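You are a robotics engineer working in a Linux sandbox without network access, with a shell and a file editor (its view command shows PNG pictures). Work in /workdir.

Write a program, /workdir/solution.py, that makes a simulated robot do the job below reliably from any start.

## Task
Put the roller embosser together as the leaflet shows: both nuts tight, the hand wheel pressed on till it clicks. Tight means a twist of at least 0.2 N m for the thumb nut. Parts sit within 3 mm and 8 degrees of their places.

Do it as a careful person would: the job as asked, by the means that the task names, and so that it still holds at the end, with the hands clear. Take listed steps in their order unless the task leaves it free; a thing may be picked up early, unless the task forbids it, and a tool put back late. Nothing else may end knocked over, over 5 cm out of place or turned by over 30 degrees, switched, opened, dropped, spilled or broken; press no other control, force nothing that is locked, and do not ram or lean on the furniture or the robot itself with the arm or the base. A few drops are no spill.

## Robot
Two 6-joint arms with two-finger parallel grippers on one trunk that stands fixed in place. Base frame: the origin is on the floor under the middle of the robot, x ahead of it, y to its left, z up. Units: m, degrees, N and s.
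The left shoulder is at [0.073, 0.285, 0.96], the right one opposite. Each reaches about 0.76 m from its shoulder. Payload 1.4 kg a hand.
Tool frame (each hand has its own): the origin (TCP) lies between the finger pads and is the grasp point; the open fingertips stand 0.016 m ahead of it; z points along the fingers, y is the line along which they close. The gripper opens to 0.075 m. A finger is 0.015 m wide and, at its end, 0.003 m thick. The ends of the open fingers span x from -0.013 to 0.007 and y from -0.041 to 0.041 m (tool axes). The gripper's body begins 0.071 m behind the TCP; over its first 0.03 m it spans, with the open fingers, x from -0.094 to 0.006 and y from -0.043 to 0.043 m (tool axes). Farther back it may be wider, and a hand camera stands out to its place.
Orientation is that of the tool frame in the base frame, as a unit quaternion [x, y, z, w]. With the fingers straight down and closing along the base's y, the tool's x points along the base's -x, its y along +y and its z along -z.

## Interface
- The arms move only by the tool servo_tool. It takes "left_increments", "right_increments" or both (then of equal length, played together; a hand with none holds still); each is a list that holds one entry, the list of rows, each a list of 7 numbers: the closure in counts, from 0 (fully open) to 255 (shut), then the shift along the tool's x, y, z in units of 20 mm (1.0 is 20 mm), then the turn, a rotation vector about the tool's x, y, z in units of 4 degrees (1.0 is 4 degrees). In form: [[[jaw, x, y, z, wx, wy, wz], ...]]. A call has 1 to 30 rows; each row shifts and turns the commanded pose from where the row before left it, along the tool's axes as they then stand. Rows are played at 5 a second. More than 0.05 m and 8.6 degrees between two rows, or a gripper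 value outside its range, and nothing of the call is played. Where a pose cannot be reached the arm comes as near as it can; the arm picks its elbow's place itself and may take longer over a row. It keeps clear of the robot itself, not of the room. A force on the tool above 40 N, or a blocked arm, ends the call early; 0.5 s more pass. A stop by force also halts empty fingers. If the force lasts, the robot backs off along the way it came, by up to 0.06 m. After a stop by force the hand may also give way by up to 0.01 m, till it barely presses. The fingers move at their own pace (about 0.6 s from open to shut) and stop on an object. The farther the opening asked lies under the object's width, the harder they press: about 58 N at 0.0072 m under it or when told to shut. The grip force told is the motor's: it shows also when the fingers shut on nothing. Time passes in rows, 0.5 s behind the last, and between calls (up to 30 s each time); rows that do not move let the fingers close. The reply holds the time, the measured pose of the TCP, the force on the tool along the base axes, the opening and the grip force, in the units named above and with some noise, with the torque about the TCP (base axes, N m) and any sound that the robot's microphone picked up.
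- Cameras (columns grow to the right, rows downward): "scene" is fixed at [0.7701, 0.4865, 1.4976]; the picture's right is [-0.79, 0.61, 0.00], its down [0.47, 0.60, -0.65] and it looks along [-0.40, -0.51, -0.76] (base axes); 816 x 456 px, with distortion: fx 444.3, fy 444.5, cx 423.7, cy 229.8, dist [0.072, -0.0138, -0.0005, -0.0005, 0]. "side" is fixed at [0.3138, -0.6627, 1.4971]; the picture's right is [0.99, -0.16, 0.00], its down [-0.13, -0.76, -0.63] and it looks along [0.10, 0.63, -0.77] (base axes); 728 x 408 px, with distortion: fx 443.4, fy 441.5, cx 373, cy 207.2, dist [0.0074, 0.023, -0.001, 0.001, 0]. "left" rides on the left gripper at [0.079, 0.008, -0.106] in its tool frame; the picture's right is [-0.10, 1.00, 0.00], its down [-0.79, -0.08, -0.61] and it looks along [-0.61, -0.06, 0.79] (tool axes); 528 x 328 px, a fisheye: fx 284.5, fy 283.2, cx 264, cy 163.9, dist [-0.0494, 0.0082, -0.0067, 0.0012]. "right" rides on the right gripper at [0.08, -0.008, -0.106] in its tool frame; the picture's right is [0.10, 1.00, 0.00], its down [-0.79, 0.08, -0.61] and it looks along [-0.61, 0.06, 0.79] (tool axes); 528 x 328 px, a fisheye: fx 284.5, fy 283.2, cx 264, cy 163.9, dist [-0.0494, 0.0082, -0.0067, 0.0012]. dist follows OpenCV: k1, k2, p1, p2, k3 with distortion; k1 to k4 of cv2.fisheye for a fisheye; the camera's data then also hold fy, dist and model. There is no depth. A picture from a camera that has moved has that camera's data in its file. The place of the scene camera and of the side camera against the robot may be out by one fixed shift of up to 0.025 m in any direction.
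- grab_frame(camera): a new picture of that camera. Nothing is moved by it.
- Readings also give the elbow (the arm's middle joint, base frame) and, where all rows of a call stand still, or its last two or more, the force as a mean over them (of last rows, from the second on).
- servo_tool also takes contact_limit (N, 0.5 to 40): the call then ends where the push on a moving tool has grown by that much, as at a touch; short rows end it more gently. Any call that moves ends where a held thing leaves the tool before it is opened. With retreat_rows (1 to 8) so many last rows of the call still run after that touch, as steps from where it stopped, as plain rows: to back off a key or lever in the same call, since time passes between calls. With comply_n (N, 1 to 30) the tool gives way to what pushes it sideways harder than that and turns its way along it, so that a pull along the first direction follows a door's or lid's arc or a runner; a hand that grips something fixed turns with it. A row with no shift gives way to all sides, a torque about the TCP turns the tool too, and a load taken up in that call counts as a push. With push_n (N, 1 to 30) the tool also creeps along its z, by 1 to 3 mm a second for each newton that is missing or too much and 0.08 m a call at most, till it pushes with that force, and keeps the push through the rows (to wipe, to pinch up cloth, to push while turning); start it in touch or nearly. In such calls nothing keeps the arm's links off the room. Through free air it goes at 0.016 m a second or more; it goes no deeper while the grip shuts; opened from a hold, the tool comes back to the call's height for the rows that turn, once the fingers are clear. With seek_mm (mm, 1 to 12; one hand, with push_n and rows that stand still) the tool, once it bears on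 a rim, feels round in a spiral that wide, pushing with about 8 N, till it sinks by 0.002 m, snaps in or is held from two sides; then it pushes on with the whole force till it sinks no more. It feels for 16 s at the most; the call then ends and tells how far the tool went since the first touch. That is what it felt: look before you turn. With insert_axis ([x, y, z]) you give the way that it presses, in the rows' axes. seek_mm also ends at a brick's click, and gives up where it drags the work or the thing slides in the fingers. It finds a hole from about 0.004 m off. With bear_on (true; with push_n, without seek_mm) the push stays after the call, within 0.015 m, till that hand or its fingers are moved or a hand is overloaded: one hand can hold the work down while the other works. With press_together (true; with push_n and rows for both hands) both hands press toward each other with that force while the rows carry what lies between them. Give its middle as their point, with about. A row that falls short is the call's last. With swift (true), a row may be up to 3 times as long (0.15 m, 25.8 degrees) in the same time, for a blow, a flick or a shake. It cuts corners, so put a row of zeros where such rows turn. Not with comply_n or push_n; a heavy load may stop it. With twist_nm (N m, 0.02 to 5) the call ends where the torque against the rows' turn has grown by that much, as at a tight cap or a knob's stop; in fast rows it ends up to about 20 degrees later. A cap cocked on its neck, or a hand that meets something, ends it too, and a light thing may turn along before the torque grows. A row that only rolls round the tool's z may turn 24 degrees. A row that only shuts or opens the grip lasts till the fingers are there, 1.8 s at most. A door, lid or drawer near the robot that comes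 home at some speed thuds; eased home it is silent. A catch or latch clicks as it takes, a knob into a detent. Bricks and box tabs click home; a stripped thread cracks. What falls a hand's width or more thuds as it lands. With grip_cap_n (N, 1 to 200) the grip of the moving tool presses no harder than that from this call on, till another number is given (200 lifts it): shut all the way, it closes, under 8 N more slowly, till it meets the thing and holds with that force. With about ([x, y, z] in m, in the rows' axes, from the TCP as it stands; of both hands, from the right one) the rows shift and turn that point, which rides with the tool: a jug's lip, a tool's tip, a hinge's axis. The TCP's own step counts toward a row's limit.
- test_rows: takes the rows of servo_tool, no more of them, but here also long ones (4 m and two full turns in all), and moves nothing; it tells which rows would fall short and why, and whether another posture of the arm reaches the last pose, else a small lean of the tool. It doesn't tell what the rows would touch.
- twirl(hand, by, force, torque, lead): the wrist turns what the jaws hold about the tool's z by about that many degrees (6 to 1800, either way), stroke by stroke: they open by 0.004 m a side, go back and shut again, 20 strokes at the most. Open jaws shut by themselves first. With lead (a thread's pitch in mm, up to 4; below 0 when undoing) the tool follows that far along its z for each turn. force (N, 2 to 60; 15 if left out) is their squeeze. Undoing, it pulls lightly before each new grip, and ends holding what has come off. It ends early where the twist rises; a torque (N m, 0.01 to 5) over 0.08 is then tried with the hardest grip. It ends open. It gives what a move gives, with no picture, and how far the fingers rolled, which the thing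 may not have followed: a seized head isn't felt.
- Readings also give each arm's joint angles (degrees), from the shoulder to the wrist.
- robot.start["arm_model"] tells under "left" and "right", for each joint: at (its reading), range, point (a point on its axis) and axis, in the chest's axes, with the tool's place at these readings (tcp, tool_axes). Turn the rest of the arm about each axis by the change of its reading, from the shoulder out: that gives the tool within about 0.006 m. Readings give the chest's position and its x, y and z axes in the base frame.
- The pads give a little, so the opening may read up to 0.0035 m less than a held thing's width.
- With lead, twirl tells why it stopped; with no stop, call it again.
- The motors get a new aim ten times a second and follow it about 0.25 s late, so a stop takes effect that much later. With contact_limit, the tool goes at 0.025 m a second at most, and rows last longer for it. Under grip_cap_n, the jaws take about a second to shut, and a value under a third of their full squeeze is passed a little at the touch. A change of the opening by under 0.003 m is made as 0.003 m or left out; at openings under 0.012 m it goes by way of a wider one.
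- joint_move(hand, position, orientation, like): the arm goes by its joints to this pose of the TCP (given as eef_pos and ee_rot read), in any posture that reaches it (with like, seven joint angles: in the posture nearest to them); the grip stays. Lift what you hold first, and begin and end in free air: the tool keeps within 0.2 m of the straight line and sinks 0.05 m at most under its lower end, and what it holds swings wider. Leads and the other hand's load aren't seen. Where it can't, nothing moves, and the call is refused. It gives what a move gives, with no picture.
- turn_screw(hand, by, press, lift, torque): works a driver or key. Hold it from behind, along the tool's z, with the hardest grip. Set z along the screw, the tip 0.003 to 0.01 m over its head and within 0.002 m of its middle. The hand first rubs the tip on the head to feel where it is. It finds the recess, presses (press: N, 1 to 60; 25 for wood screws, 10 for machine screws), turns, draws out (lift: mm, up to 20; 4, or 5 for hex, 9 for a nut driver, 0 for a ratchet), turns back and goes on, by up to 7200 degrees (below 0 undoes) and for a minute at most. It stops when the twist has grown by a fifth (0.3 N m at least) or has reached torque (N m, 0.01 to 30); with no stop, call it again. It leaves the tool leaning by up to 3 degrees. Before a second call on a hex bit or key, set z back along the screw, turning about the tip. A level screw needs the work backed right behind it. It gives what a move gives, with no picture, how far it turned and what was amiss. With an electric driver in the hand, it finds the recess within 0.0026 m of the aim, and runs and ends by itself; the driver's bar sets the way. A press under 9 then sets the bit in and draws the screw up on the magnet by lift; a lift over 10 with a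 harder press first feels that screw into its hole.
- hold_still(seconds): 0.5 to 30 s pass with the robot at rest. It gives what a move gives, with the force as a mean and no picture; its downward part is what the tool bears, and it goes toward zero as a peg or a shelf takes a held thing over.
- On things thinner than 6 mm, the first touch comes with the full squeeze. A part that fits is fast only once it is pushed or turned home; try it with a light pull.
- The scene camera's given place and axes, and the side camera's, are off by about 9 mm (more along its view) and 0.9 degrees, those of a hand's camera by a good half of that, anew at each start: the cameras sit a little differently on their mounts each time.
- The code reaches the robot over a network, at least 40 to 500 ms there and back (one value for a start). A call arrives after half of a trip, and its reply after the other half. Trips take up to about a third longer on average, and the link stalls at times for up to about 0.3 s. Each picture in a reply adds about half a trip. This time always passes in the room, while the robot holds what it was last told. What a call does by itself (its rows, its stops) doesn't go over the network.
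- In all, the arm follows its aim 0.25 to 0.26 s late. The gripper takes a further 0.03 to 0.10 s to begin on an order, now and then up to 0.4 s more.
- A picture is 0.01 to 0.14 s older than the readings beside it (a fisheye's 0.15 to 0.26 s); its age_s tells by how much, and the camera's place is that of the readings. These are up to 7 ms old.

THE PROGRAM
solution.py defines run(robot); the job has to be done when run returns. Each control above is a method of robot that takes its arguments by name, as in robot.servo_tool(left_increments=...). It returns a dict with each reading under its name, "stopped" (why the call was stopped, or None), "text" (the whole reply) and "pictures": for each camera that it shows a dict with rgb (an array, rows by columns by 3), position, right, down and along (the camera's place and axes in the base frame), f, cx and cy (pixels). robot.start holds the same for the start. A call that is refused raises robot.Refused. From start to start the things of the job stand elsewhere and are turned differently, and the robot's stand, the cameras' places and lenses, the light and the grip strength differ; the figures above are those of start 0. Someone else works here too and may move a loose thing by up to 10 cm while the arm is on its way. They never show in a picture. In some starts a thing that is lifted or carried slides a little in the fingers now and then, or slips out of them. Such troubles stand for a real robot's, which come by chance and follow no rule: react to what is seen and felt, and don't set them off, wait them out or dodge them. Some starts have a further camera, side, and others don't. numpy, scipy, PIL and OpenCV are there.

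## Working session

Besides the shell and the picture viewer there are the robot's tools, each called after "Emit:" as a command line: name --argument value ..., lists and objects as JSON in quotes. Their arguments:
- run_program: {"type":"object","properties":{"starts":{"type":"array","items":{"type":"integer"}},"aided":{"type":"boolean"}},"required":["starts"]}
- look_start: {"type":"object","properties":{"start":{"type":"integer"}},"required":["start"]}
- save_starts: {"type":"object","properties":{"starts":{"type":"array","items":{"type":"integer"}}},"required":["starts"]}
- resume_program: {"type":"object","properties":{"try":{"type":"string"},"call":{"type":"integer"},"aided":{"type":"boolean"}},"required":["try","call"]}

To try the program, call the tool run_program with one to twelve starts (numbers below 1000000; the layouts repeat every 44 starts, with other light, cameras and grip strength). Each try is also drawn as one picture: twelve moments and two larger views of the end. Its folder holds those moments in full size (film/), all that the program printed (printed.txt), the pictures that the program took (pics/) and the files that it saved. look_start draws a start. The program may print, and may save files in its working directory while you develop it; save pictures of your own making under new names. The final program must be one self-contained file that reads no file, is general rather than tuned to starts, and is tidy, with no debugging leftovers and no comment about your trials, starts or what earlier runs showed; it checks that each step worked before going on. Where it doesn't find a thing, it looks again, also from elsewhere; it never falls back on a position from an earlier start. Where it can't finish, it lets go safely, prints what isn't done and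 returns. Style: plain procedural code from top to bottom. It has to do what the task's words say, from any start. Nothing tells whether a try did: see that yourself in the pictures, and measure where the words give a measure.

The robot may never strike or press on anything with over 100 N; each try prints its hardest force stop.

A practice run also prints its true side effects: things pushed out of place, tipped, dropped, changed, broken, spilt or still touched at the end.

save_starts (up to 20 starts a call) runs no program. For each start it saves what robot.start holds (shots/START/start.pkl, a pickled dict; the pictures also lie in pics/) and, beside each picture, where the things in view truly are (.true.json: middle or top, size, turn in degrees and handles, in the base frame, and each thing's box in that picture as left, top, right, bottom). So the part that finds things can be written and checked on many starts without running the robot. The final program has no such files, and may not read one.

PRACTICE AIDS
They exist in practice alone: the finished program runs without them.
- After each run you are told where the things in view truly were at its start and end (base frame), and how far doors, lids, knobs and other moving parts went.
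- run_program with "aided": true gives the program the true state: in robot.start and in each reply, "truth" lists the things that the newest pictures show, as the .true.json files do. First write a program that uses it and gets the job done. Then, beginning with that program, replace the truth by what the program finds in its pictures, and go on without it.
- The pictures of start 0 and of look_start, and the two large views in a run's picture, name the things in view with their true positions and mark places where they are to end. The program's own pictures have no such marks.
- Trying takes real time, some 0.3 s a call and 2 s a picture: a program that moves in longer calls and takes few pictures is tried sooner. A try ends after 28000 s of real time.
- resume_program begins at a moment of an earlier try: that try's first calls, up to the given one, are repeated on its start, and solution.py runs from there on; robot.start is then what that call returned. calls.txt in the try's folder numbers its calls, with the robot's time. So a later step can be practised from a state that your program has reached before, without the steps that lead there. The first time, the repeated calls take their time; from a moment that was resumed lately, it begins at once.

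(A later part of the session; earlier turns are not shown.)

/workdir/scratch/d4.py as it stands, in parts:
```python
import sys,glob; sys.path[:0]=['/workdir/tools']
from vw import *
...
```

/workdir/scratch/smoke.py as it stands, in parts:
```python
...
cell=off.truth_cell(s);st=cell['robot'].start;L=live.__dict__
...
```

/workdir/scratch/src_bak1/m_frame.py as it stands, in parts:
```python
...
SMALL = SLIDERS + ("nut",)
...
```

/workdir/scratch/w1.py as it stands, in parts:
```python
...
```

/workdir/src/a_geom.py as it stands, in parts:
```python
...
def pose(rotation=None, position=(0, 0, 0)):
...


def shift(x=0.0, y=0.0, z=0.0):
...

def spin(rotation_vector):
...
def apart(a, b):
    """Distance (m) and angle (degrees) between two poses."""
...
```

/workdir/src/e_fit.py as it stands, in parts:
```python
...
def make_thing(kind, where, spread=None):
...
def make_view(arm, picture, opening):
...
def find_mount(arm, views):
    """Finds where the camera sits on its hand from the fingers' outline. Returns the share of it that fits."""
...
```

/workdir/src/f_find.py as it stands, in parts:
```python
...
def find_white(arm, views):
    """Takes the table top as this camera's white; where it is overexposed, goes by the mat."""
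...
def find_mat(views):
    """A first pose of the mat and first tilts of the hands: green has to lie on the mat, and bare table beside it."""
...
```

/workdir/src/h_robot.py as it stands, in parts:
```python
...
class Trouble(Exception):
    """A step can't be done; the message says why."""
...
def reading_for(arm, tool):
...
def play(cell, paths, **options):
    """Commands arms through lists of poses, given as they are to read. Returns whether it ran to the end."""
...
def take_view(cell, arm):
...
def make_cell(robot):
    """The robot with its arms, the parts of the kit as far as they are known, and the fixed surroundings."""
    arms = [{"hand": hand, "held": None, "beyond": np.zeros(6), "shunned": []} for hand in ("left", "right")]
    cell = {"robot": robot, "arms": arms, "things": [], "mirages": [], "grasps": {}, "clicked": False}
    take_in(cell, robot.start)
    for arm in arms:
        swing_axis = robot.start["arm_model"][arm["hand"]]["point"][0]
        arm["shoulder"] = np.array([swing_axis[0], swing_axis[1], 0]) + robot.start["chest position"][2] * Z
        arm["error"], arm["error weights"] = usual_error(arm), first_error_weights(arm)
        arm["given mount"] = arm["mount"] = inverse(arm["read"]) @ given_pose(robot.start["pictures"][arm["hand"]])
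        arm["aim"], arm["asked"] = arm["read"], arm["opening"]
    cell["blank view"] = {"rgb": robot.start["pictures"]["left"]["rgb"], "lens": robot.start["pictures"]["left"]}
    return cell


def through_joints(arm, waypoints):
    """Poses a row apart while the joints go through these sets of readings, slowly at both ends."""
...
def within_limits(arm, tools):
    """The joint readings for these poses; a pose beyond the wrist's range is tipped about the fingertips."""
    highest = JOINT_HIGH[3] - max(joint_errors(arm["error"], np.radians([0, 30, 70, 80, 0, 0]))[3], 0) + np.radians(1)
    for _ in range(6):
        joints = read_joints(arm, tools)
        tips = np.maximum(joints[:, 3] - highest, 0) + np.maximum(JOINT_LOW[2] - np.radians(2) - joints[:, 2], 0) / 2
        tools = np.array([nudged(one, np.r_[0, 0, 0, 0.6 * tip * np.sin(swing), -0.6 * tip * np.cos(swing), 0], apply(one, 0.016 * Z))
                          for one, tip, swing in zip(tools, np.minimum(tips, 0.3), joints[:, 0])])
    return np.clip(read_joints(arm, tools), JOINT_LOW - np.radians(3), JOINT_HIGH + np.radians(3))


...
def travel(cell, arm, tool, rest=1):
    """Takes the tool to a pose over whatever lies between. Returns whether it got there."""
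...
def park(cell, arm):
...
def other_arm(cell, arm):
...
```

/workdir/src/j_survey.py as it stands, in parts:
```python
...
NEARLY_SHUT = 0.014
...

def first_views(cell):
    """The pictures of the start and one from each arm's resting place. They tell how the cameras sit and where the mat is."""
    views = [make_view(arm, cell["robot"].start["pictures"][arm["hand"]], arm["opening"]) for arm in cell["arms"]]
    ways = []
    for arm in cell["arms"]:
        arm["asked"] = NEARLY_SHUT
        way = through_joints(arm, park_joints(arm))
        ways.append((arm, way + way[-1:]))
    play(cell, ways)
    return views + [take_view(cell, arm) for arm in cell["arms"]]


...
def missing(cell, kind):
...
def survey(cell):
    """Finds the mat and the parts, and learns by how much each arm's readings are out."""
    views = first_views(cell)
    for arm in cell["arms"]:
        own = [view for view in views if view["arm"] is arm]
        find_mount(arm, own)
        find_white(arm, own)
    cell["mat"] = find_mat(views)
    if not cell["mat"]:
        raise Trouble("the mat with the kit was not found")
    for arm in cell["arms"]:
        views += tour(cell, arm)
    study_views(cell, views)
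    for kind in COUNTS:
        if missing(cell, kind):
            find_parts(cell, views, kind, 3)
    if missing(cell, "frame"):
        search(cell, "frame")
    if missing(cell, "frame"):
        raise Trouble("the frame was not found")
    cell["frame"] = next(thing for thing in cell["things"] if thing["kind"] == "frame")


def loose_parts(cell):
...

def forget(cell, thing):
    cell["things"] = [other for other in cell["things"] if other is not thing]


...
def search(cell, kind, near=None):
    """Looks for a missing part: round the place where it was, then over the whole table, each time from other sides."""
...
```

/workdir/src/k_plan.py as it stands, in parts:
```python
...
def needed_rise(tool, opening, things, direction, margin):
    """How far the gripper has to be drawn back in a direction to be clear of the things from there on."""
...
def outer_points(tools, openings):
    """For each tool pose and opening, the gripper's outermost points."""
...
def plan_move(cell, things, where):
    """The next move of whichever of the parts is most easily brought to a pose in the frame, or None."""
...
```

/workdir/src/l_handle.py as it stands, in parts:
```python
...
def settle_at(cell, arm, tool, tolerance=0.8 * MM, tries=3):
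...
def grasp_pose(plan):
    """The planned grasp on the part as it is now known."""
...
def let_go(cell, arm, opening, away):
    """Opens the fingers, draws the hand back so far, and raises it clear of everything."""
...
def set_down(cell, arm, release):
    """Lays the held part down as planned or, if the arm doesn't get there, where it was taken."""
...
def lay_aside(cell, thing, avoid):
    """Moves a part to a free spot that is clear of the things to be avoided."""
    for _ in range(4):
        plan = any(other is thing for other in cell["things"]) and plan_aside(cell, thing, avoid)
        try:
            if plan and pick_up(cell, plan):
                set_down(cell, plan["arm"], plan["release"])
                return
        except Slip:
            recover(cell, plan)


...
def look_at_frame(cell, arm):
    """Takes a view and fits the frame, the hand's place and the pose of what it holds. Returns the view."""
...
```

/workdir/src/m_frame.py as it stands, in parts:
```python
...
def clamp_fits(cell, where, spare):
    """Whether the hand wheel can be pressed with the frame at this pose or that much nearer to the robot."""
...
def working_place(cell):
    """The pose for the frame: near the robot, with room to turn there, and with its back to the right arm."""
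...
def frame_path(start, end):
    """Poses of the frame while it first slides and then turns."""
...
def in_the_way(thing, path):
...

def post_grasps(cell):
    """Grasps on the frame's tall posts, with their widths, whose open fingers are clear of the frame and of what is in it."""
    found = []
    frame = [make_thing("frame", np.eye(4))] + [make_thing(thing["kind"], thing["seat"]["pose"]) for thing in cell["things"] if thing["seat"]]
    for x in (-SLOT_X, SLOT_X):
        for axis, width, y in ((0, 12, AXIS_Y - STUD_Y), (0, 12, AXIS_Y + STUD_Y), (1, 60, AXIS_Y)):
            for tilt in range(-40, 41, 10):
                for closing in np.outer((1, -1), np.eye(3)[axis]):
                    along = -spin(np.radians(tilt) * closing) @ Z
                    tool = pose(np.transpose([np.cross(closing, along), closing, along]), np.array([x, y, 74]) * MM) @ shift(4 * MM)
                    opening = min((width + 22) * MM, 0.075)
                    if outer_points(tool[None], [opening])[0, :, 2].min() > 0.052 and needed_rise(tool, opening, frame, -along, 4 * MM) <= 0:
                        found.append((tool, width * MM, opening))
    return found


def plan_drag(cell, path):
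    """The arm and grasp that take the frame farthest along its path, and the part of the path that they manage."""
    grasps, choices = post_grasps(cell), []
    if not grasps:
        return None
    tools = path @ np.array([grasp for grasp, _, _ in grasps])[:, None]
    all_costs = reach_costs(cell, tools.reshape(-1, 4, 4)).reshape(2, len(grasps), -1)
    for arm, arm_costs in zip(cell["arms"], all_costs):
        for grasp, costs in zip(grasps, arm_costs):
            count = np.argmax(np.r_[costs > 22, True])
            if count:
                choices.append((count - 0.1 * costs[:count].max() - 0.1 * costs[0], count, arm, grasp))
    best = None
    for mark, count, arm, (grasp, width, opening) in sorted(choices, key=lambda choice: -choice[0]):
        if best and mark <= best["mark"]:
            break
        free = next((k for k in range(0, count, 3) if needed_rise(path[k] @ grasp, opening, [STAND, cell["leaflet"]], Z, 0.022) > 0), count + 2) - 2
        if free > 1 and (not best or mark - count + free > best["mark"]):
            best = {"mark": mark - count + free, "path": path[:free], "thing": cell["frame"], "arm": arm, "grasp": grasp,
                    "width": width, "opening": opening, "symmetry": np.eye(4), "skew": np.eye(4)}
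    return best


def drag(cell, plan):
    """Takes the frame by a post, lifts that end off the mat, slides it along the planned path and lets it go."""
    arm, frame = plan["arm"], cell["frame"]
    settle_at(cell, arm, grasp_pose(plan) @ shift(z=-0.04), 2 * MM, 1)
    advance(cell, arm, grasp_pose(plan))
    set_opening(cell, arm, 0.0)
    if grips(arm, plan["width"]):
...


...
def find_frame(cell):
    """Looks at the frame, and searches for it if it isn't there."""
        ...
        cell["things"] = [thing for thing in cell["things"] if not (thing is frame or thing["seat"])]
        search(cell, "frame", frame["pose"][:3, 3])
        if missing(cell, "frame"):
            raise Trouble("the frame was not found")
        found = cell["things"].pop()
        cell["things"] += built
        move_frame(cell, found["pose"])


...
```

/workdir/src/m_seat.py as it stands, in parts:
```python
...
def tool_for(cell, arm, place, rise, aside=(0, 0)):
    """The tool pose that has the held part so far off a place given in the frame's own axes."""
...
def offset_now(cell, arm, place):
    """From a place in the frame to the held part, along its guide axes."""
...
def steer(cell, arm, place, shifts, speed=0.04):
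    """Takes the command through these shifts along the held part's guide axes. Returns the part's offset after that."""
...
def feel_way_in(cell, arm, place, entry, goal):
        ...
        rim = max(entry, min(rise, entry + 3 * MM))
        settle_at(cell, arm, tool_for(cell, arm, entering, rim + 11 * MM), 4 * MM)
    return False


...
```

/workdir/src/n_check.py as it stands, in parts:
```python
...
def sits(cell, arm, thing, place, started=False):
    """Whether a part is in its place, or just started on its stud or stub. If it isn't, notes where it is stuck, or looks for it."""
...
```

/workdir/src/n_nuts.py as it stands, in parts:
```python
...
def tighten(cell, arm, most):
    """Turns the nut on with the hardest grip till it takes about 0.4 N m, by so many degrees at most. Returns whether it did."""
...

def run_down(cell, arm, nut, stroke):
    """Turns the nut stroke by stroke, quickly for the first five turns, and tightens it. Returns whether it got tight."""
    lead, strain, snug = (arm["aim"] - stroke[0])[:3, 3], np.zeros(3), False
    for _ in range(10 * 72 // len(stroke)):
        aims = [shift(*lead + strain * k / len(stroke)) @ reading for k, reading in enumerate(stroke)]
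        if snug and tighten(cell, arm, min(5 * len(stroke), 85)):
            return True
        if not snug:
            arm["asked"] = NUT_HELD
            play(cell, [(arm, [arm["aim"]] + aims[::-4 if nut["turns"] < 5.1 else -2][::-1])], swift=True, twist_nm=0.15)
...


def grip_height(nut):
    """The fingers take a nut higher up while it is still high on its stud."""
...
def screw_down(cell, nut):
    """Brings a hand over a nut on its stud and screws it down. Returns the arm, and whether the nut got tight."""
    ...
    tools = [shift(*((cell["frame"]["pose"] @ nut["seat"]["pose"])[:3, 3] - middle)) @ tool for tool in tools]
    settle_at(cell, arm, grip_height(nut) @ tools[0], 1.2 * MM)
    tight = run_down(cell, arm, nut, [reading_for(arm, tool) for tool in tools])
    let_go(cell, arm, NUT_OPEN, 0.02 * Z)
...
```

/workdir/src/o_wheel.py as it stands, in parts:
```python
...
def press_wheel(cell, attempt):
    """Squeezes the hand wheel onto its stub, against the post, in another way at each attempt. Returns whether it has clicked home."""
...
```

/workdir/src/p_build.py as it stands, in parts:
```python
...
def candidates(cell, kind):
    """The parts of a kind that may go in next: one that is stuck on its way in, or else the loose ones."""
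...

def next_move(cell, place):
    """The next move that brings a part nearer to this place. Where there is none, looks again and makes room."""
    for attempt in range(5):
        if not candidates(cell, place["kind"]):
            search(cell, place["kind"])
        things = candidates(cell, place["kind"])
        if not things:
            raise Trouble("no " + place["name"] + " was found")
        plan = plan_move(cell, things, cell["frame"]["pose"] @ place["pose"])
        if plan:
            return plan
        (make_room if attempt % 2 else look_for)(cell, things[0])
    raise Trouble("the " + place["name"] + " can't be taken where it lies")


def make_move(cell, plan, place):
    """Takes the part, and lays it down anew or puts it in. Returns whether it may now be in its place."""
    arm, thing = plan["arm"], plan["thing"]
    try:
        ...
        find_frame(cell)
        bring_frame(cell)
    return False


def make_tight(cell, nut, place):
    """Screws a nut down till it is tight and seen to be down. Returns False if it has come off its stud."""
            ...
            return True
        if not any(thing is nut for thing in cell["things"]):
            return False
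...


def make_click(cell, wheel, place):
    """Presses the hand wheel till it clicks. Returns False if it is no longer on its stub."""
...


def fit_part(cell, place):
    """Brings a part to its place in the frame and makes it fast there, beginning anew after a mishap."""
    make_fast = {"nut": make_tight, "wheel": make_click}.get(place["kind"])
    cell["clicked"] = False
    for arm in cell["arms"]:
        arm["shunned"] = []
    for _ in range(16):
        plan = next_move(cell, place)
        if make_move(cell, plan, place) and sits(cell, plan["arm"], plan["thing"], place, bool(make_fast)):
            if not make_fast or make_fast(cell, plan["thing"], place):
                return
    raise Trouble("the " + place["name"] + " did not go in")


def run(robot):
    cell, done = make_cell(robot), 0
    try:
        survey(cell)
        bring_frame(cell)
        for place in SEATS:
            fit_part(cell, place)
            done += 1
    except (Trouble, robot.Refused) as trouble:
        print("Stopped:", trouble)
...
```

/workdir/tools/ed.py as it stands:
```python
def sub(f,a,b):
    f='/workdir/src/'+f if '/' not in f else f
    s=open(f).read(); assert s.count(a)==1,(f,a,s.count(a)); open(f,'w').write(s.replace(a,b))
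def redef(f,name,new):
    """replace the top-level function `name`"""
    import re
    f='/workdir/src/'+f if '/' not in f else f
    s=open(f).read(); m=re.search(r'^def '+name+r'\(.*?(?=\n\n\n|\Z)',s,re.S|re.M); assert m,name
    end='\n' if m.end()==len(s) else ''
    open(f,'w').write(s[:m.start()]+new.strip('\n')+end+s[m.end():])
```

```bash
cd /workdir; cat > scratch/e1.py <<'EOF'
import sys; sys.path[:0]=['/workdir/tools']
from ed import *
# 1 nut pull test
sub('m_seat.py','''        settle_at(cell, arm, tool_for(cell, arm, entering, rim + 11 * MM), 4 * MM)
    return False''','''        settle_at(cell, arm, tool_for(cell, arm, entering, rim + 11 * MM), 4 * MM, 2)
        if kind == "nut" and offset_now(cell, arm, place)[2] < rise + 2.5 * MM:
            # It doesn't come up under a light pull, so the thread has taken it.
            steer(cell, arm, place, [-0.015 * Z])
            return True
    return False''')
# 2 clearing the path
sub('j_survey.py','''def forget(cell, thing):''','''def among(thing, things):
    return any(other is thing for other in things)


def forget(cell, thing):''')
sub('l_handle.py','plan = any(other is thing for other in cell["things"]) and plan_aside','plan = among(thing, cell["things"]) and plan_aside')
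sub('p_build.py','if not any(thing is nut for thing in cell["things"]):','if not among(nut, cell["things"]):')
redef('m_frame.py','bring_frame','''
def clear_path(cell, path):
    """Lays aside the small parts that are in the frame's way, also those that turn up there meanwhile."""
    ghosts, handled = [make_thing("frame", one) for one in path[::-6]], []
    for _ in range(10):
        waiting = [thing for thing in loose_parts(cell) if thing["kind"] in SMALL and in_the_way(thing, path) and not among(thing, handled)]
        if waiting:
            handled.append(waiting[0])
            lay_aside(cell, waiting[0], ghosts)


def bring_frame(cell):
    """Slides and turns the frame to its working place, unless it is there."""
    goal, frame = working_place(cell), cell["frame"]
    for _ in range(8):
        distance, angle = apart(frame["pose"], goal)
        if distance < 0.022 and angle < 7 and clamp_fits(cell, frame["pose"], 0.006):
            return
        path = frame_path(frame["pose"], goal)
        clear_path(cell, path)
        plan = plan_drag(cell, path)
        if not plan:
            return
        arm = plan["arm"]
        park(cell, other_arm(cell, arm))
        arm["asked"] = plan["opening"]
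        travel(cell, arm, grasp_pose(plan) @ shift(z=-0.06))
        if look_at_frame(cell, arm)["frame seen"]:
            drag(cell, plan)
        find_frame(cell)
''')
redef('m_frame.py','post_grasps','''
def frame_grasps(cell):
    """Grasps on the frame's tall posts, or on its bridge once that is screwed on, with their widths and openings."""
    frame = [make_thing("frame", np.eye(4))] + [make_thing(thing["kind"], thing["seat"]["pose"]) for thing in cell["things"] if thing["seat"]]
    found, holds = [], [((x, AXIS_Y + y, 74), closing, width) for x in (-SLOT_X, SLOT_X) for y, closing, width in ((-STUD_Y, X, 12), (STUD_Y, X, 12), (0, Y, 60))]
    if sum(thing["kind"] == "nut" for thing in frame) == 2:
        holds = [((x, AXIS_Y, POST_TOP + 10), Y, 24) for x in (-40, 40)]
    for middle, axis, width in holds:
        for tilt in range(-40, 41, 10):
            for closing in (axis, -axis):
                along = -spin(np.radians(tilt) * closing) @ Z
                tool = pose(np.transpose([np.cross(closing, along), closing, along]), np.array(middle) * MM) @ shift(4 * MM)
                opening = min((width + 22) * MM, 0.075)
                if outer_points(tool[None], [opening])[0, :, 2].min() > 0.052 and needed_rise(tool, opening, frame, -along, 4 * MM) <= 0:
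                    found.append((tool, width * MM, opening))
    return found
''')
sub('m_frame.py','post_grasps(cell), []','frame_grasps(cell), []')
sub('m_frame.py','"""Takes the frame by a post, lifts that end off the mat,','"""Takes hold of the frame, lifts that end off the mat,')
# 3 wheel and nuts
redef('p_build.py','next_move','''
def next_move(cell, place):
    """The next move that brings a part nearer to this place. Where there is none, looks again, makes room and sets the frame right."""
    for attempt in range(6):
        if not candidates(cell, place["kind"]):
            search(cell, place["kind"])
        things = candidates(cell, place["kind"])
        if not things:
            raise Trouble("no " + place["name"] + " was found")
        plan = plan_move(cell, things, cell["frame"]["pose"] @ place["pose"])
        if plan:
            return plan
        if attempt == 1:
            bring_frame(cell)
        else:
            (look_for if attempt in (0, 3) else make_room)(cell, things[0])
    raise Trouble("the " + place["name"] + " can't be taken where it lies")
''')
redef('p_build.py','make_tight','''
def make_tight(cell, arm, nut, place):
    """Screws a nut down till it is tight and seen to be down. Returns False if it is not on its stud."""
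    if not sits(cell, arm, nut, place, True):
        return False
    nut["turns"] = 0.0
    for _ in range(4):
        arm, tight = screw_down(cell, nut)
        if sits(cell, arm, nut, place) and tight:
            return True
        if not among(nut, cell["things"]):
            return False
        nut["seat"] = place
    raise Trouble("a thumb nut did not get tight")
''')
redef('p_build.py','make_click','''
def make_click(cell, arm, wheel, place):
    """Presses the hand wheel till it is heard to click. Returns False if it is not on its stub."""
    wheel["seat"], wheel["pose"] = place, cell["frame"]["pose"] @ place["pose"]
    for attempt in range(8):
        if attempt in (2, 5) and not sits(cell, arm, wheel, place, True):
            return False
        if cell["clicked"] or press_wheel(cell, attempt):
            return True
    raise Trouble("the hand wheel did not click home")
''')
redef('p_build.py','fit_part','''
def fit_part(cell, place):
    """Brings a part to its place in the frame and makes sure of it there, beginning anew after a mishap."""
    make_sure = {"nut": make_tight, "wheel": make_click}.get(place["kind"], sits)
    for arm in cell["arms"]:
        arm["shunned"] = []
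    for _ in range(16):
        plan, cell["clicked"] = next_move(cell, place), False
        if make_move(cell, plan, place) and make_sure(cell, plan["arm"], plan["thing"], place):
            return
    raise Trouble("the " + place["name"] + " did not go in")


def clear_hands(cell):
    """Lays down what a hand still holds, and takes both hands away from the work."""
    for arm in cell["arms"]:
        try:
            if arm["held"]:
                set_down(cell, arm, arm["way back"])
        except Slip:
            let_go(cell, arm, arm["way back"]["opening"], 0.02 * Z)
        park(cell, arm)
''')
sub('p_build.py','''    for arm in cell["arms"]:
        if arm["held"]:
            set_down(cell, arm, arm["way back"])
        park(cell, arm)
''','''    if cell["mat"]:
        clear_hands(cell)
''')
sub('h_robot.py','"things": [], "mirages"','"mat": None, "things": [], "mirages"')
redef('h_robot.py','park_joints','''
def park_joints(arm, swing=20):
    return np.radians([swing * np.sign(arm["shoulder"][1]), 0, 95, 76, 0, 0])
''')
redef('j_survey.py','first_views','''
def raised_views(cell, swing):
    """A view from each hand, drawn in and swung outward by so many degrees."""
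    ways = []
    for arm in cell["arms"]:
        arm["asked"] = NEARLY_SHUT
        way = through_joints(arm, park_joints(arm, swing))
        ways.append((arm, way + way[-1:]))
    play(cell, ways)
    return [take_view(cell, arm) for arm in cell["arms"]]


def first_views(cell):
    """The pictures of the start, and more till they tell how the cameras sit and where the mat is."""
    views = [make_view(arm, cell["robot"].start["pictures"][arm["hand"]], arm["opening"]) for arm in cell["arms"]]
    for swing in (20, 0, 35, -10):
        views += raised_views(cell, swing)
        for arm in cell["arms"]:
            own = [view for view in views if view["arm"] is arm]
            find_mount(arm, own)
            find_white(arm, own)
        cell["mat"] = find_mat(views)
        if cell["mat"]:
            return views
    raise Trouble("the mat with the kit was not found")
''')
sub('j_survey.py','''    for arm in cell["arms"]:
        own = [view for view in views if view["arm"] is arm]
        find_mount(arm, own)
        find_white(arm, own)
    cell["mat"] = find_mat(views)
    if not cell["mat"]:
        raise Trouble("the mat with the kit was not found")
    for arm in cell["arms"]:
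        views += tour''','''    for arm in cell["arms"]:
        views += tour''')
EOF
python scratch/e1.py; cat src/f_find.py; grep -n "find_mat" src/*.py
```

```text
# ---------------------------------------------------------------- finding the mat

TABLE_GUESS = 0.75
CAMERA_SPREAD = spread_of(1.2 * MM, 0.3)


def on_plane(camera, lines, height):
    """Where a camera's sight lines meet a level plane."""
    lines = lines @ camera[:3, :3].T
    return camera[:3, 3] + lines * ((height - camera[2, 3]) / np.minimum(lines[:, 2], -0.02))[:, None]


def balanced(view):
    """The picture's colours as shares of the table top's."""
    return cv2.GaussianBlur(view["rgb"], (0, 0), 0.9) / view["arm"]["white"].astype(np.float32)


def looks_green(colours):
    red, green, blue = np.moveaxis(colours, -1, 0)
    return (green > 1.15 * red) & (red > 0.42 * green) & (blue < 1.05 * green) & (green > 0.13) & (green < 0.65)


def table_samples(view):
    """A grid of pixels that may show the table, with their colours."""
    rows, columns = view["rgb"].shape[:2]
    pixels = np.stack(np.meshgrid(np.arange(2, columns, 3), np.arange(2, rows, 3)), -1).reshape(-1, 2)
    x, y, _ = on_plane(view["camera"], sight_lines(view["lens"], pixels), TABLE_GUESS).T
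    pixels = pixels[(x > 0.08) & (x < 0.85) & (np.abs(y) < 0.75)]
    return pixels, cv2.GaussianBlur(view["rgb"], (0, 0), 1.0)[pixels[:, 1], pixels[:, 0]].astype(float)


def find_white(arm, views):
    """Takes the table top as this camera's white; where it is overexposed, goes by the mat."""
    colours = np.vstack([table_samples(view)[1] for view in views])
    least = colours.min(1)
    white = np.median(colours[(least > 0.45 * colours.max(1)) & (least > 0.5 * np.percentile(least, 95)) & (colours[:, 1] > 0.7 * colours[:, 0])], axis=0)
    green = looks_green(colours / white)
    if white.max() > 240 and green.sum() > 100:
        white = np.maximum(white, np.median(colours[green], axis=0) / (0.27, 0.40, 0.345))
    arm["white"] = white


def find_mat(views):
    """A first pose of the mat and first tilts of the hands: green has to lie on the mat, and bare table beside it."""
    rng, groups = np.random.default_rng(0), []
    for view in views:
        pixels, colours = table_samples(view)
        colours = colours / view["arm"]["white"]
        mask = cv2.morphologyEx(looks_green(balanced(view)).astype(np.uint8), cv2.MORPH_OPEN, np.ones((5, 5)))
        green = mask[pixels[:, 1], pixels[:, 0]] > 0
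        bare = (colours.min(1) > 0.65) & (colours.max(1) < 1.2 * colours.min(1))
        if green.sum() > 100:
            chosen = np.r_[rng.permutation(np.flatnonzero(green))[:900], rng.permutation(np.flatnonzero(bare))[:900]]
            groups.append((view, sight_lines(view["lens"], pixels[chosen]), np.where(green[chosen], 1.0, -0.5)))
    if not groups:
        return None
    arms = list({view["arm"]["hand"]: view["arm"] for view in views}.values())
    inner = (MAT_HALF - MAT_RIM / 2) * MM

    def misfit(values, softness):
        for k, arm in enumerate(arms):
            arm["error"] = usual_error(arm, values[4 + 3 * k:7 + 3 * k])
        found = [values[4:] / 0.05, [(values[2] - TABLE_GUESS) / 0.03]]
        for view, lines, signs in groups:
            points = (on_plane(expected_camera(view), lines, values[2]) - values[:3]) @ spin(values[3] * Z)
            wrong = np.maximum((np.abs(points[:, :2]) - inner).max(1) * np.sign(signs), 0) / softness
            found.append(np.abs(signs) * wrong / np.sqrt(1 + wrong ** 2))
        return np.concatenate(found)

    middle = np.vstack([on_plane(view["camera"], lines[signs > 0], TABLE_GUESS) for view, lines, signs in groups])
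    values = np.r_[np.percentile(middle[:, :2], (3, 97), axis=0).mean(0), TABLE_GUESS, np.zeros(1 + 3 * len(arms))]
    for softness in (0.04, 0.015, 0.006):
        values = least_squares(misfit, values, args=(softness,), x_scale=0.01, max_nfev=8, ftol=1e-3).x
    misfit(values, 1)
    for view in views:
        view["camera"] = expected_camera(view)
    return make_thing("mat", pose(spin(values[3] * Z), values[:3]), spread_of(0.03, (0.001, 0.001, 5)))


def align_with_mat(views, mat, arms):
    """Fits the mat, the cameras and the arms' errors to the edge of the green, in pictures that show no other edge near it."""
    reds = [np.clip(balanced(view)[:, :, :1], 0.3, 0.7) for view in views]
    plain = [dict(view, **edge_images((255 * np.dstack([red] * 3)).astype(np.uint8))) for view, red in zip(views, reds)]
    for spread in (spread_of(4 * MM, 1.5), spread_of(3 * MM, 0.8)):
        for view in plain:
            view["camera"] = expected_camera(view)
            search_camera(view, [mat], [], spread)
        for arm in arms:
            arm["error"] = usual_error(arm)
        adjust(plain, [mat], (4, 7, 6, 5, 4, 3, 3), [], CAMERA_SPREAD, arms)
    for view, fitted in zip(views, plain):
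        view["camera"] = fitted["camera"]
src/f_find.py:45:def find_mat(views):
src/j_survey.py:30:        cell["mat"] = find_mat(views)
src/j_survey.py:134:    cell["mat"] = find_mat(views)
```

```bash
cd /workdir; python - <<'EOF'
import sys; sys.path[:0]=['/workdir/tools']
from ed import *
sub('p_build.py','''        if attempt == 1:
            bring_frame(cell)
        else:
            (look_for if attempt in (0, 3) else make_room)(cell, things[0])''','''        if attempt == 3:
            bring_frame(cell)
        elif attempt < 5:
            (look_for if attempt in (0, 2) else make_room)(cell, things[0])''')
EOF
cat runs/0{34,35,36,39,40}_start*/log.txt | grep -o "heard: .*" | sort | uniq -c; awk '/SEAT 11/,/SEAT 13/' runs/040_start647/log.txt | grep -v '   r[0-9]\|stops so' | grep -B14 -A6 "SCREWED False" | cut -c1-190
```

```text
     27 heard: snap
     14 heard: thud
[381]        lag [-1.24  2.97 -3.51  0.17 -0.05  0.21] F [8.3, 3.7, 0.4] T [0.01, 0.1, -0.04] w 0.0435 
[382]        lag [ 0.41 -0.92 -5.23  0.01  0.35  0.  ] F [-8.9, -6.9, -0.8] T [0.07, -0.09, 0.08] w 0.0237 
[383]        lag [-1.41  2.62 -2.52  0.13  0.13  0.08] F [-6.0, -2.9, -1.1] T [0.01, -0.05, -0.01] w 0.0426 
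[384] STOPPED servo_tool stopped in row 17 (right hand): the torque grew by the amount asked; the commanded pose is now the measured one
[384]        lag [-0. -0.  0.  0.  0.  0.] F [1.0, 0.5, 0.2] T [-0.01, 0.02, 0.01] w 0.0246 stopped in row 17 (right hand): the torque grew by the amount asked; the commanded pose is now the
[385]        lag [-1.33 -0.17  1.13 -0.25 -0.03 -0.01] F [-9.4, -4.0, -1.7] T [0.05, -0.03, -0.05] w 0.0426 
[386]        lag [ 0.27 -2.87  4.63 -0.1  -0.37 -0.33] F [1.08, 0.22, 1.42] T [-0.08, 0.06, -0.01] w 0.0 
[387]        lag [ 1.14 -2.49  4.63 -0.14 -0.08 -0.17] F [2.1, 0.2, 1.0] T [-0.03, 0.07, 0.03] w 0.0 
[387]   tighten False
[388]        lag [ 1.35 -1.32  2.37 -0.08 -0.4  -0.08] F [7.8, 3.7, 1.3] T [-0.03, 0.01, -0.01] w 0.0435 
[389] STOPPED servo_tool stopped in row 4 (right hand): the torque grew by the amount asked; the commanded pose is now the measured one
[389]        lag [ 0. -0.  0.  0.  0.  0.] F [-1.2, -1.8, 0.7] T [-0.04, -0.01, -0.02] w 0.0204 stopped in row 4 (right hand): the torque grew by the amount asked; the commanded pose is now 
[390]        lag [-0.2   0.3  -0.8   0.23  0.15 -0.05] F [1.68, 0.79, 0.61] T [-0.01, -0.01, -0.01] w 0.0435 
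[391]        lag [-0.04  0.96 -0.75  0.18  0.02  0.19] F [7.4, 3.1, 1.6] T [-0.07, 0.07, -0.02] w 0.0435 
[391] SCREWED False 6.1 t=629
[393] look F0.63 [ 0.05 -0.14 -0.06]
[393] CHECK true [(array([0.4, 0.3, 0. ]), 0)]
[393]   fit True 0.34 c0.53 [-0.29  0.03  1.17 -0.01 -0.05  0.  ]
[393]   fit False 0.08 c0.48 [ 0.12 -0.1   7.15  0.02  0.02  0.  ]
[393] SAVED nut393
[394]        lag [-0.93  0.78 -4.01 -0.01  0.56  0.21] F [-2.9, -1.2, -1.1] T [0.02, -0.01, 0.03] w 0.0435 
[395] look F0.55 [-0.57  0.81  0.2 ]
[396]        lag [-1.59  1.85 -0.49  0.17  0.17  0.21] F [2.1, 0.6, 1.2] T [0.01, 0.03, 0.02] w 0.0435 
[397]        lag [-1.26  1.92 -0.12  0.24  0.07  0.07] F [3.2, 1.5, 1.2] T [-0.03, 0.03, 0.0] w 0.0435 
[398]        lag [-1.69  1.82 -2.33 -0.02  0.41 -0.  ] F [-0.2, -0.4, -0.4] T [0.01, 0.02, 0.02] w 0.0435 
[399] STOPPED servo_tool stopped in row 13 (right hand): the held thing left the tool; the commanded pose is now the measured one
[399]        lag [-0.  0.  0.  0.  0.  0.] F [3.2, 2.1, 0.0] T [-0.01, -0.05, -0.05] w 0.0206 stopped in row 13 (right hand): the held thing left the tool; the commanded pose is now the meas
[400]        lag [-3.8  -1.9   0.4  -0.41  0.99  0.08] F [-2.61, -1.64, -0.06] T [0.02, -0.03, 0.02] w 0.0424 
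[401]        lag [-4.46 -0.33  0.23 -0.49  0.86 -0.05] F [9.0, 3.8, 1.0] T [-0.02, 0.04, 0.06] w 0.0424 
[401] SCREWED False 6.1 t=643
[403] look F0.40 [0.17 0.14 0.05]
[403] CHECK true [(array([0.4, 0.3, 0. ]), 0)]
[403]   fit True 0.61 c0.47 [-0.15  0.42  1.21 -0.44 -0.03  0.  ]
[403]   fit True 0.23 c0.65 [-0.09 -0.25  9.72  0.09 -0.04  0.  ]
[403] SAVED nut403
[404]        lag [-4.93  0.57  1.67 -0.46  1.1   0.16] F [-2.3, -0.7, -0.2] T [0.01, -0.01, 0.01] w 0.0424 
```

```bash
cd /workdir; awk '/SEAT 11/,/SEAT 12/' runs/040_start647/log.txt | grep -v '   r[0-9]\|stops so' | cut -c1-130 | sed -n '10,24p;36,46p;62,90p'; awk '/^\[35[5-9]\]|^\[38[0-9]\]|^\[39[0-9]\]|^\[40[0-9]\]|^\[41[0-9]\]/' runs/040_start647/moves.txt | cut -c1-100 | head -70
```

```text
[356] look F0.66 [ 1.58 -0.18 -0.26]
[356] CHECK true [(array([-0.2,  0.9,  6. ]), 0)]
[356]   fit True 0.76 c0.50 [ 0.52  0.23  7.16 -0.32  0.57  0.  ]
[356]   fit False 0.17 c0.61 [ 0.11  0.02 10.35  0.05 -0.04 -0.  ]
[356] SAVED nut356
[357]        lag [-0.09  1.72 -1.21 -0.15  0.14 -0.01] F [-0.1, -0.4, 0.9] T [0.02, 0.05, -0.04] w 0.0426 
[358] look F0.53 [-0.84  0.62  0.16]
[359]        lag [-0.28  1.62 -4.79 -0.43  0.68  0.07] F [8.9, 5.3, 2.3] T [-0.05, -0.02, 0.01] w 0.0426 
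[360]        lag [ 0.53  0.33 -6.19  0.23  0.75 -0.14] F [-7.8, -6.7, -0.5] T [0.13, -0.21, 0.06] w 0.025 
[361]        lag [-1.98  2.22 -2.49 -0.04  0.21  0.37] F [-8.9, -4.2, -1.8] T [-0.02, -0.04, -0.03] w 0.0428 
[362]        lag [ 0.2   0.12 -1.19  0.58  0.19 -0.02] F [7.7, 6.4, 2.5] T [0.03, 0.2, 0.04] w 0.0248 
[363]        lag [-1.45  2.17 -0.68 -0.04  0.21  0.37] F [-9.8, -4.6, -1.2] T [0.04, -0.04, -0.05] w 0.0428 
[364]        lag [-0.87  1.01 -0.06  0.78  0.37  0.13] F [-8.0, -6.4, 0.2] T [0.11, -0.07, 0.02] w 0.0235 
[365]        lag [-0.92  0.02 -1.96 -0.02  0.09  0.09] F [-8.6, -4.3, -1.8] T [-0.04, -0.04, -0.04] w 0.0424 
[366]        lag [-1.27  1.62 -3.07  0.57  0.72  0.06] F [-10.1, -5.9, 0.0] T [0.1, -0.09, 0.06] w 0.0241 
[378]        lag [ 0.73  0.21 -2.88  0.11  0.05  0.06] F [7.2, 4.5, 2.2] T [0.03, 0.18, 0.03] w 0.025 
[379]        lag [ 1.13  1.27 -1.28  0.19 -0.15 -0.22] F [6.7, 3.5, 1.2] T [-0.03, 0.03, 0.01] w 0.0428 
[380]        lag [ 1.71 -1.69 -4.51  0.02  0.32 -0.15] F [-4.3, -3.6, 0.1] T [-0.06, 0.07, 0.0] w 0.0235 
[381]        lag [-1.24  2.97 -3.51  0.17 -0.05  0.21] F [8.3, 3.7, 0.4] T [0.01, 0.1, -0.04] w 0.0435 
[382]        lag [ 0.41 -0.92 -5.23  0.01  0.35  0.  ] F [-8.9, -6.9, -0.8] T [0.07, -0.09, 0.08] w 0.0237 
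[383]        lag [-1.41  2.62 -2.52  0.13  0.13  0.08] F [-6.0, -2.9, -1.1] T [0.01, -0.05, -0.01] w 0.0426 
[384] STOPPED servo_tool stopped in row 17 (right hand): the torque grew by the amount asked; the commanded pose is now the measur
[384]        lag [-0. -0.  0.  0.  0.  0.] F [1.0, 0.5, 0.2] T [-0.01, 0.02, 0.01] w 0.0246 stopped in row 17 (right hand): the to
[385]        lag [-1.33 -0.17  1.13 -0.25 -0.03 -0.01] F [-9.4, -4.0, -1.7] T [0.05, -0.03, -0.05] w 0.0426 
[386]        lag [ 0.27 -2.87  4.63 -0.1  -0.37 -0.33] F [1.08, 0.22, 1.42] T [-0.08, 0.06, -0.01] w 0.0 
[387]        lag [ 1.14 -2.49  4.63 -0.14 -0.08 -0.17] F [2.1, 0.2, 1.0] T [-0.03, 0.07, 0.03] w 0.0 
[397]        lag [-1.26  1.92 -0.12  0.24  0.07  0.07] F [3.2, 1.5, 1.2] T [-0.03, 0.03, 0.0] w 0.0435 
[398]        lag [-1.69  1.82 -2.33 -0.02  0.41 -0.  ] F [-0.2, -0.4, -0.4] T [0.01, 0.02, 0.02] w 0.0435 
[399] STOPPED servo_tool stopped in row 13 (right hand): the held thing left the tool; the commanded pose is now the measured one
[399]        lag [-0.  0.  0.  0.  0.  0.] F [3.2, 2.1, 0.0] T [-0.01, -0.05, -0.05] w 0.0206 stopped in row 13 (right hand): the 
[400]        lag [-3.8  -1.9   0.4  -0.41  0.99  0.08] F [-2.61, -1.64, -0.06] T [0.02, -0.03, 0.02] w 0.0424 
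[401]        lag [-4.46 -0.33  0.23 -0.49  0.86 -0.05] F [9.0, 3.8, 1.0] T [-0.02, 0.04, 0.06] w 0.0424 
[401] SCREWED False 6.1 t=643
[403] look F0.40 [0.17 0.14 0.05]
[403] CHECK true [(array([0.4, 0.3, 0. ]), 0)]
[403]   fit True 0.61 c0.47 [-0.15  0.42  1.21 -0.44 -0.03  0.  ]
[403]   fit True 0.23 c0.65 [-0.09 -0.25  9.72  0.09 -0.04  0.  ]
[403] SAVED nut403
[404]        lag [-4.93  0.57  1.67 -0.46  1.1   0.16] F [-2.3, -0.7, -0.2] T [0.01, -0.01, 0.01] w 0.0424 
[405] look F0.60 [ 0.28 -0.82 -0.32]
[406]        lag [-5.76  0.32 -1.19 -0.44  1.24 -0.12] F [6.2, 3.3, 1.1] T [0.01, 0.03, 0.04] w 0.0424 
[407]        lag [-6.21  1.1  -0.5  -0.35  1.3   0.3 ] F [-10.0, -4.8, -1.8] T [0.0, -0.06, 0.03] w 0.0424 
[408]        lag [-6.4  -0.12 -2.42 -0.37  1.34  0.26] F [2.6, 1.2, -0.3] T [0.0, -0.01, 0.04] w 0.0424 
[409]        lag [-6.3   0.99 -1.13 -0.01  1.48  1.29] F [0.3, -0.7, 0.8] T [0.09, -0.01, 0.27] w 0.025 
[410]        lag [-5.7  -0.72  1.38 -0.48  1.31 -0.07] F [-8.9, -4.7, -1.5] T [0.0, -0.02, -0.02] w 0.043 
[411] STOPPED servo_tool stopped in row 5 (right hand): the torque grew by the amount asked; the commanded pose is now the measure
[411]        lag [ 0. -0.  0.  0.  0.  0.] F [-2.1, -1.2, -0.1] T [0.05, 0.01, 0.04] w 0.0235 stopped in row 5 (right hand): the t
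[412]        lag [-0.2   1.43  2.38  0.23  0.05 -0.16] F [-9.8, -3.7, -1.6] T [-0.03, -0.04, -0.03] w 0.0424 
[413]        lag [-4.8  -0.87  0.38 -0.36  1.13 -0.37] F [-4.38, -1.89, 0.21] T [0.09, -0.21, -0.05] w 0.0241 
[414]        lag [-4.13 -1.08  0.98 -0.18  1.11 -0.56] F [7.9, 4.7, 2.3] T [-0.19, 0.16, -0.04] w 0.0233 
[415]        lag [-4.23 -1.75  0.28 -0.19  1.04  2.51] F [-6.2, -3.5, 0.6] T [0.09, -0.27, 0.41] w 0.0231 
[416]        lag [-4.42 -1.41  0.28 -0.06  0.51  3.86] F [-4.8, -3.2, -0.1] T [0.14, -0.14, 0.67] w 0.0231 
[416]   tighten True
[417]        lag [-3.02  0.29  1.58  0.1   1.01  0.47] F [-3.87, -2.06, -0.56] T [0.02, 0.07, 0.04] w 0.0433 
[418]        lag [-1.05  1.26 -0.15  0.39  0.51  0.14] F [-1.7, -0.1, -0.4] T [0.01, 0.0, 0.0] w 0.0433 
[355] l [ 308.4  392.3 1022.8] tilt 11 F [1.1, 1.1, 0.0] w 29.0
[355] r [480.8 -33.7 903.6] tilt 30 F [2.1, 1.9, -0.2] w 30.7
[357] r [492.2 -48.8 891.4] tilt 19 F [-0.1, -0.4, 0.9] w 42.6
[359] r [491.4 -50.1 872.8] tilt 19 F [8.9, 5.3, 2.3] w 42.6
[380] r [487.2 -46.  869.6] tilt 21 F [-4.3, -3.6, 0.1] w 23.5
[381] r [489.7 -48.3 869.7] tilt 19 F [8.3, 3.7, 0.4] w 43.5
[382] r [487.6 -47.  869.6] tilt 21 F [-8.9, -6.9, -0.8] w 23.7
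[383] r [490.4 -49.6 871.4] tilt 19 F [-6.0, -2.9, -1.1] w 42.6
[384] r [486.6 -47.6 871. ] tilt 20 F [1.0, 0.5, 0.2] w 24.6
[385] r [491.  -52.7 874.8] tilt 19 F [-9.4, -4.0, -1.7] w 42.6
[386] r [492.6 -55.4 878.3] tilt 19 F [1.2, 0.7, 2.2] w 0.0
[388] r [493.9 -52.6 874. ] tilt 19 F [7.8, 3.7, 1.3] w 43.5
[389] r [494.2 -53.8 878. ] tilt 19 F [-1.2, -1.8, 0.7] w 20.4
[390] r [494.  -53.5 877.2] tilt 19 F [1.0, -0.3, 1.6] w 43.5
[391] r [494.4 -52.9 897.3] tilt 19 F [7.4, 3.1, 1.6] w 43.5
[392] r [480.1 -59.  901.3] tilt 29 F [1.7, 1.2, 0.0] w 43.5
[394] r [489.8 -47.6 889.1] tilt 10 F [-2.9, -1.2, -1.1] w 43.5
[396] r [489.9 -46.3 877.5] tilt 9 F [2.1, 0.6, 1.2] w 43.5
[397] r [490.9 -47.1 872.6] tilt 9 F [3.2, 1.5, 1.2] w 43.5
[398] r [490.3 -47.4 869.3] tilt 9 F [-0.2, -0.4, -0.4] w 43.5
[399] r [505.7 -44.8 870. ] tilt 14 F [3.2, 2.1, 0.0] w 20.6
[400] r [501.9 -46.7 870.4] tilt 13 F [-1.3, -0.8, 0.7] w 42.4
[401] r [501.5 -45.2 891.6] tilt 13 F [9.0, 3.8, 1.0] w 42.4
[402] r [471.8 -47.6 908.1] tilt 29 F [2.4, 0.2, 0.3] w 42.4
[404] r [486.6 -48.2 894.3] tilt 19 F [-2.3, -0.7, -0.2] w 42.4
[406] r [490.1 -50.4 871.3] tilt 19 F [6.2, 3.3, 1.1] w 42.4
[407] r [491.  -49.7 871.4] tilt 19 F [-10.0, -4.8, -1.8] w 42.4
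[408] r [491.4 -51.6 868.8] tilt 19 F [2.6, 1.2, -0.3] w 42.4
[409] r [486.2 -45.5 871. ] tilt 20 F [0.3, -0.7, 0.8] w 25.0
[410] r [492.1 -52.2 872.6] tilt 19 F [-8.9, -4.7, -1.5] w 43.0
[411] r [491.3 -51.  871.2] tilt 19 F [-2.1, -1.2, -0.1] w 23.5
[412] r [497.4 -49.2 872.6] tilt 19 F [-9.8, -3.7, -1.6] w 42.4
[413] r [492.8 -51.5 870.6] tilt 19 F [-3.7, -1.5, -0.2] w 24.1
[414] r [493.  -51.9 871.2] tilt 19 F [7.9, 4.7, 2.3] w 23.3
[415] r [492.4 -52.7 870.5] tilt 19 F [-6.2, -3.5, 0.6] w 23.1
[416] r [491.9 -52.4 870.5] tilt 19 F [-4.8, -3.2, -0.1] w 23.1
[417] r [493.3 -50.7 871.8] tilt 19 F [-1.2, -0.3, 0.0] w 43.3
[418] r [495.5 -49.8 890.1] tilt 20 F [-1.7, -0.1, -0.4] w 43.3
[419] r [481.  -61.2 905.7] tilt 29 F [6.2, 2.5, 0.9] w 43.3
```

```bash
cd /workdir; python - <<'EOF'
import sys; sys.path[:0]=['/workdir/tools']
from ed import *
sub('n_nuts.py','''def run_down(cell, arm, nut, stroke):
    """Turns the nut stroke by stroke, quickly for the first five turns, and tightens it. Returns whether it got tight."""
    lead, strain,''','''def run_down(cell, arm, nut, tools):
    """Turns the nut stroke by stroke, quickly for the first five turns, and tightens it. Returns whether it got tight."""
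    settle_at(cell, arm, grip_height(nut) @ tools[0], 1.2 * MM)
    stroke = [reading_for(arm, tool) for tool in tools]
    lead, strain,''')
sub('n_nuts.py','''        if snug and tighten(cell, arm, min(5 * len(stroke), 85)):
            return True
        if not snug:
            arm''','''        if snug:
            settle_at(cell, arm, tools[0], 2 * MM, 2)
            if tighten(cell, arm, min(5 * len(stroke), 85)):
                return True
        else:
            arm''')
sub('n_nuts.py','''    settle_at(cell, arm, grip_height(nut) @ tools[0], 1.2 * MM)
    tight = run_down(cell, arm, nut, [reading_for(arm, tool) for tool in tools])''','''    tight = run_down(cell, arm, nut, tools)''')
sub('p_build.py','''    for _ in range(4):
        arm, tight''','''    for _ in range(6):
        arm, tight''')
EOF
sed -n '/^def run_down/,/^def grip_height/p' src/n_nuts.py; export OMP_NUM_THREADS=1 OPENBLAS_NUM_THREADS=1; sed -i 's/post_grasps/frame_grasps/' scratch/w1.py; python scratch/w1.py runs/040_start652/room524.pkl; (timeout 500 python scratch/smoke.py 3 0.1 1 d | tail -4) & (timeout 500 python scratch/smoke.py 26 0.15 2 d | tail -4); wait
```

```text
def run_down(cell, arm, nut, tools):
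    """Turns the nut stroke by stroke, quickly for the first five turns, and tightens it. Returns whether it got tight."""
    settle_at(cell, arm, grip_height(nut) @ tools[0], 1.2 * MM)
    stroke = [reading_for(arm, tool) for tool in tools]
    lead, strain, snug = (arm["aim"] - stroke[0])[:3, 3], np.zeros(3), False
    for _ in range(10 * 72 // len(stroke)):
        aims = [shift(*lead + strain * k / len(stroke)) @ reading for k, reading in enumerate(stroke)]
        if snug:
            settle_at(cell, arm, tools[0], 2 * MM, 2)
            if tighten(cell, arm, min(5 * len(stroke), 85)):
                return True
        else:
            arm["asked"] = NUT_HELD
            play(cell, [(arm, [arm["aim"]] + aims[::-4 if nut["turns"] < 5.1 else -2][::-1])], swift=True, twist_nm=0.15)
            if arm["opening"] < NUT_LOST:
                return False
        snug = not snug and (bool(cell["reply"]["stopped"]) or twist_lag(arm) > 2)
        strain += 0.5 * gap(arm["aim"], arm["read"])[:3] * (1, 1, 0)
        here = np.argmin([apart(arm["aim"], aim)[1] for aim in aims])
        nut["turns"] += here / 72
        arm["asked"] = NUT_OPEN
        play(cell, [(arm, [arm["aim"]] * 2 + aims[:here + 1:4][::-1])], swift=True)
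        lead += 0.5 * gap(arm["read"], grip_height(nut) @ stroke[0])[:3]
    return False


def grip_height(nut):
[391.28 120.36 749.14] 131.14770522721724 True [[6.66  inf  inf]
 [ inf  inf  inf]]
seat finite [299 240] [4.64 8.36]
checked ok 0 of 400
goal [403.87 111.39 749.73] 122.0
post grasps 20
('left', 6, 6, 0.024)
PLAN wheel t=0 cpu 0.2 left cost 39 moves 1 rise 0.0 open 62 w 48 skew 0
[550]        lag [ 0.  0. -0.  0. -0.  0.] F [0, 0, 0] T [0, 0, 0.4] w 0.066 
[550] PRESSED True t=441
[551] END t=446 cpu 44

[280] SET DOWN
[287] PLAN half t=234 cpu 12.0 None
[288] END t=236 cpu 124
```

```bash
cd /workdir; grep -v '   r[0-9]\| lag \|look F\|fit \|CHECK' /tmp/smoke2/log.txt | tail -42 | cut -c1-150
```

```text
[16] DRAG right 6 0.012 [11. 11. -0.  0.  0. 11.]
[23] dragged, short by [ 0.23 -0.09  0.    0.    0.   -0.  ]
[26] fit_frame False [0. 0. 0. 0. 0. 0.]
[26] SEARCH frame [0.41 0.09 0.75] t=23
[30] FORGET half [398. -78. 756.]
[30] FORGET pad [ 471. -226.  755.]
[30] SEARCHED frame 0 t=25 [(array([398., -78., 756.]), 180)] true []
[30] FRAME AT [398. -78. 756.] -90.0 t=25
[30] ==== SEAT 0 lower half bearing t=25
[30] PLAN half t=25 cpu 15.4 None
[30] FORGET half [ 399. -132.  756.]
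[30] SEARCH half [ 0.4  -0.13  0.75] t=25
[109] SEARCHED half 2 t=92 [(array([398., -78., 756.]), 180)] true []
[109] PLAN half t=92 cpu 14.2 None
[109] MAKE ROOM
[109] ASIDE half
[111] hover True 0.60 [-0.  0.  0.  0.  0.  0.] match 0.55 beyond [ 0. -0.  0.  0. -0. -0.]
[115] take True w 19.0 [ 0.04  0.   -0.1   0.    0.01  0.  ]
[115] SET DOWN
[116] DROPPED half at [ 471.87 -195.33  796.86]
[118] FORGET half [ 471.87 -195.33  796.86]
[118] SEARCH half [ 0.47 -0.2   0.75] t=97
[144] FORGET flower [422. 352. 764.]
[196] FORGET feed [ 543. -167.  762.]
[196] SEARCHED half 2 t=161 [(array([ 543., -167.,  762.]), 0)] true []
[196] PLAN half t=161 cpu 14.2 None
[196] FORGET half [ 333. -240.  756.]
[196] SEARCH half [ 0.33 -0.24  0.75] t=161
[248] FORGET wheel [468. -88. 773.]
[252] FORGET pad [ 471. -226.  755.]
[274] FORGET nut [ 501. -274.  754.]
[274] SEARCHED half 2 t=227 [(array([ 501., -274.,  754.]), 0)] true []
[274] PLAN half t=227 cpu 13.1 None
[274] FRAME AT [398. -78. 756.] -90.0 t=227
[274] PLAN half t=227 cpu 13.5 None
[274] MAKE ROOM
[274] ASIDE half
[276] hover True 0.60 [0. 0. 0. 0. 0. 0.] match 0.60 beyond [ 0.  0.  0. -0.  0.  0.]
[280] take True w 19.0 [0.04 0.   0.   0.   0.01 0.  ]
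[280] SET DOWN
[287] PLAN half t=234 cpu 12.0 None
[288] END t=236 cpu 124
```

```bash
cd /workdir; python - <<'EOF'
import sys; sys.path[:0]=['/workdir/tools']
from ed import *
sub('m_frame.py','''        search(cell, "frame", frame["pose"][:3, 3])
        if missing(cell, "frame"):
            raise Trouble("the frame was not found")
        found = cell["things"].pop()
        cell["things"] += built
''','''        found = the_frame(cell, frame["pose"][:3, 3])
        forget(cell, found)
        cell["things"] += built
''')
sub('j_survey.py','''    if missing(cell, "frame"):
        search(cell, "frame")
    if missing(cell, "frame"):
        raise Trouble("the frame was not found")
    cell["frame"] = next(thing for thing in cell["things"] if thing["kind"] == "frame")
''','''    cell["frame"] = the_frame(cell)


def the_frame(cell, near=None):
    """The frame among the known things; if it is missing, it is looked for."""
    if missing(cell, "frame"):
        search(cell, "frame", near)
    if missing(cell, "frame"):
        raise Trouble("the frame was not found")
    return next(thing for thing in cell["things"] if thing["kind"] == "frame")
''')
EOF
export OMP_NUM_THREADS=1 OPENBLAS_NUM_THREADS=1; for i in 1 2; do (for s in $((i*7)) $((i*7+20)) $((i*7+11)); do timeout 190 python scratch/smoke.py $s 0.15 $((s+100)) d | tail -3 | cut -c1-200; done) & done; wait
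```

```text
[557] PRESSED True t=450
[558] END t=455 cpu 43

[581] PRESSED True t=506
[582] END t=510 cpu 58

[529] PRESSED True t=444
[530] END t=449 cpu 40

[441] PRESSED True t=370
[442] END t=375 cpu 21

[694] PRESSED True t=570
[695] END t=575 cpu 60

[531] PRESSED True t=451
[532] END t=456 cpu 41
```

```bash
cd /workdir; cat solution.py; cat scratch/sol_drop.py
```

```text
import sys; sys.path.insert(0,'/workdir/tools')
from live import *
import sys; sys.path.insert(0,'/workdir/tools')
from live import *
DROP.update(half=.2,double=.3,pad=.3,rubber=.5,flower=.5,bridge=.6,nut=.4,feed=.6,wheel=.7)
```

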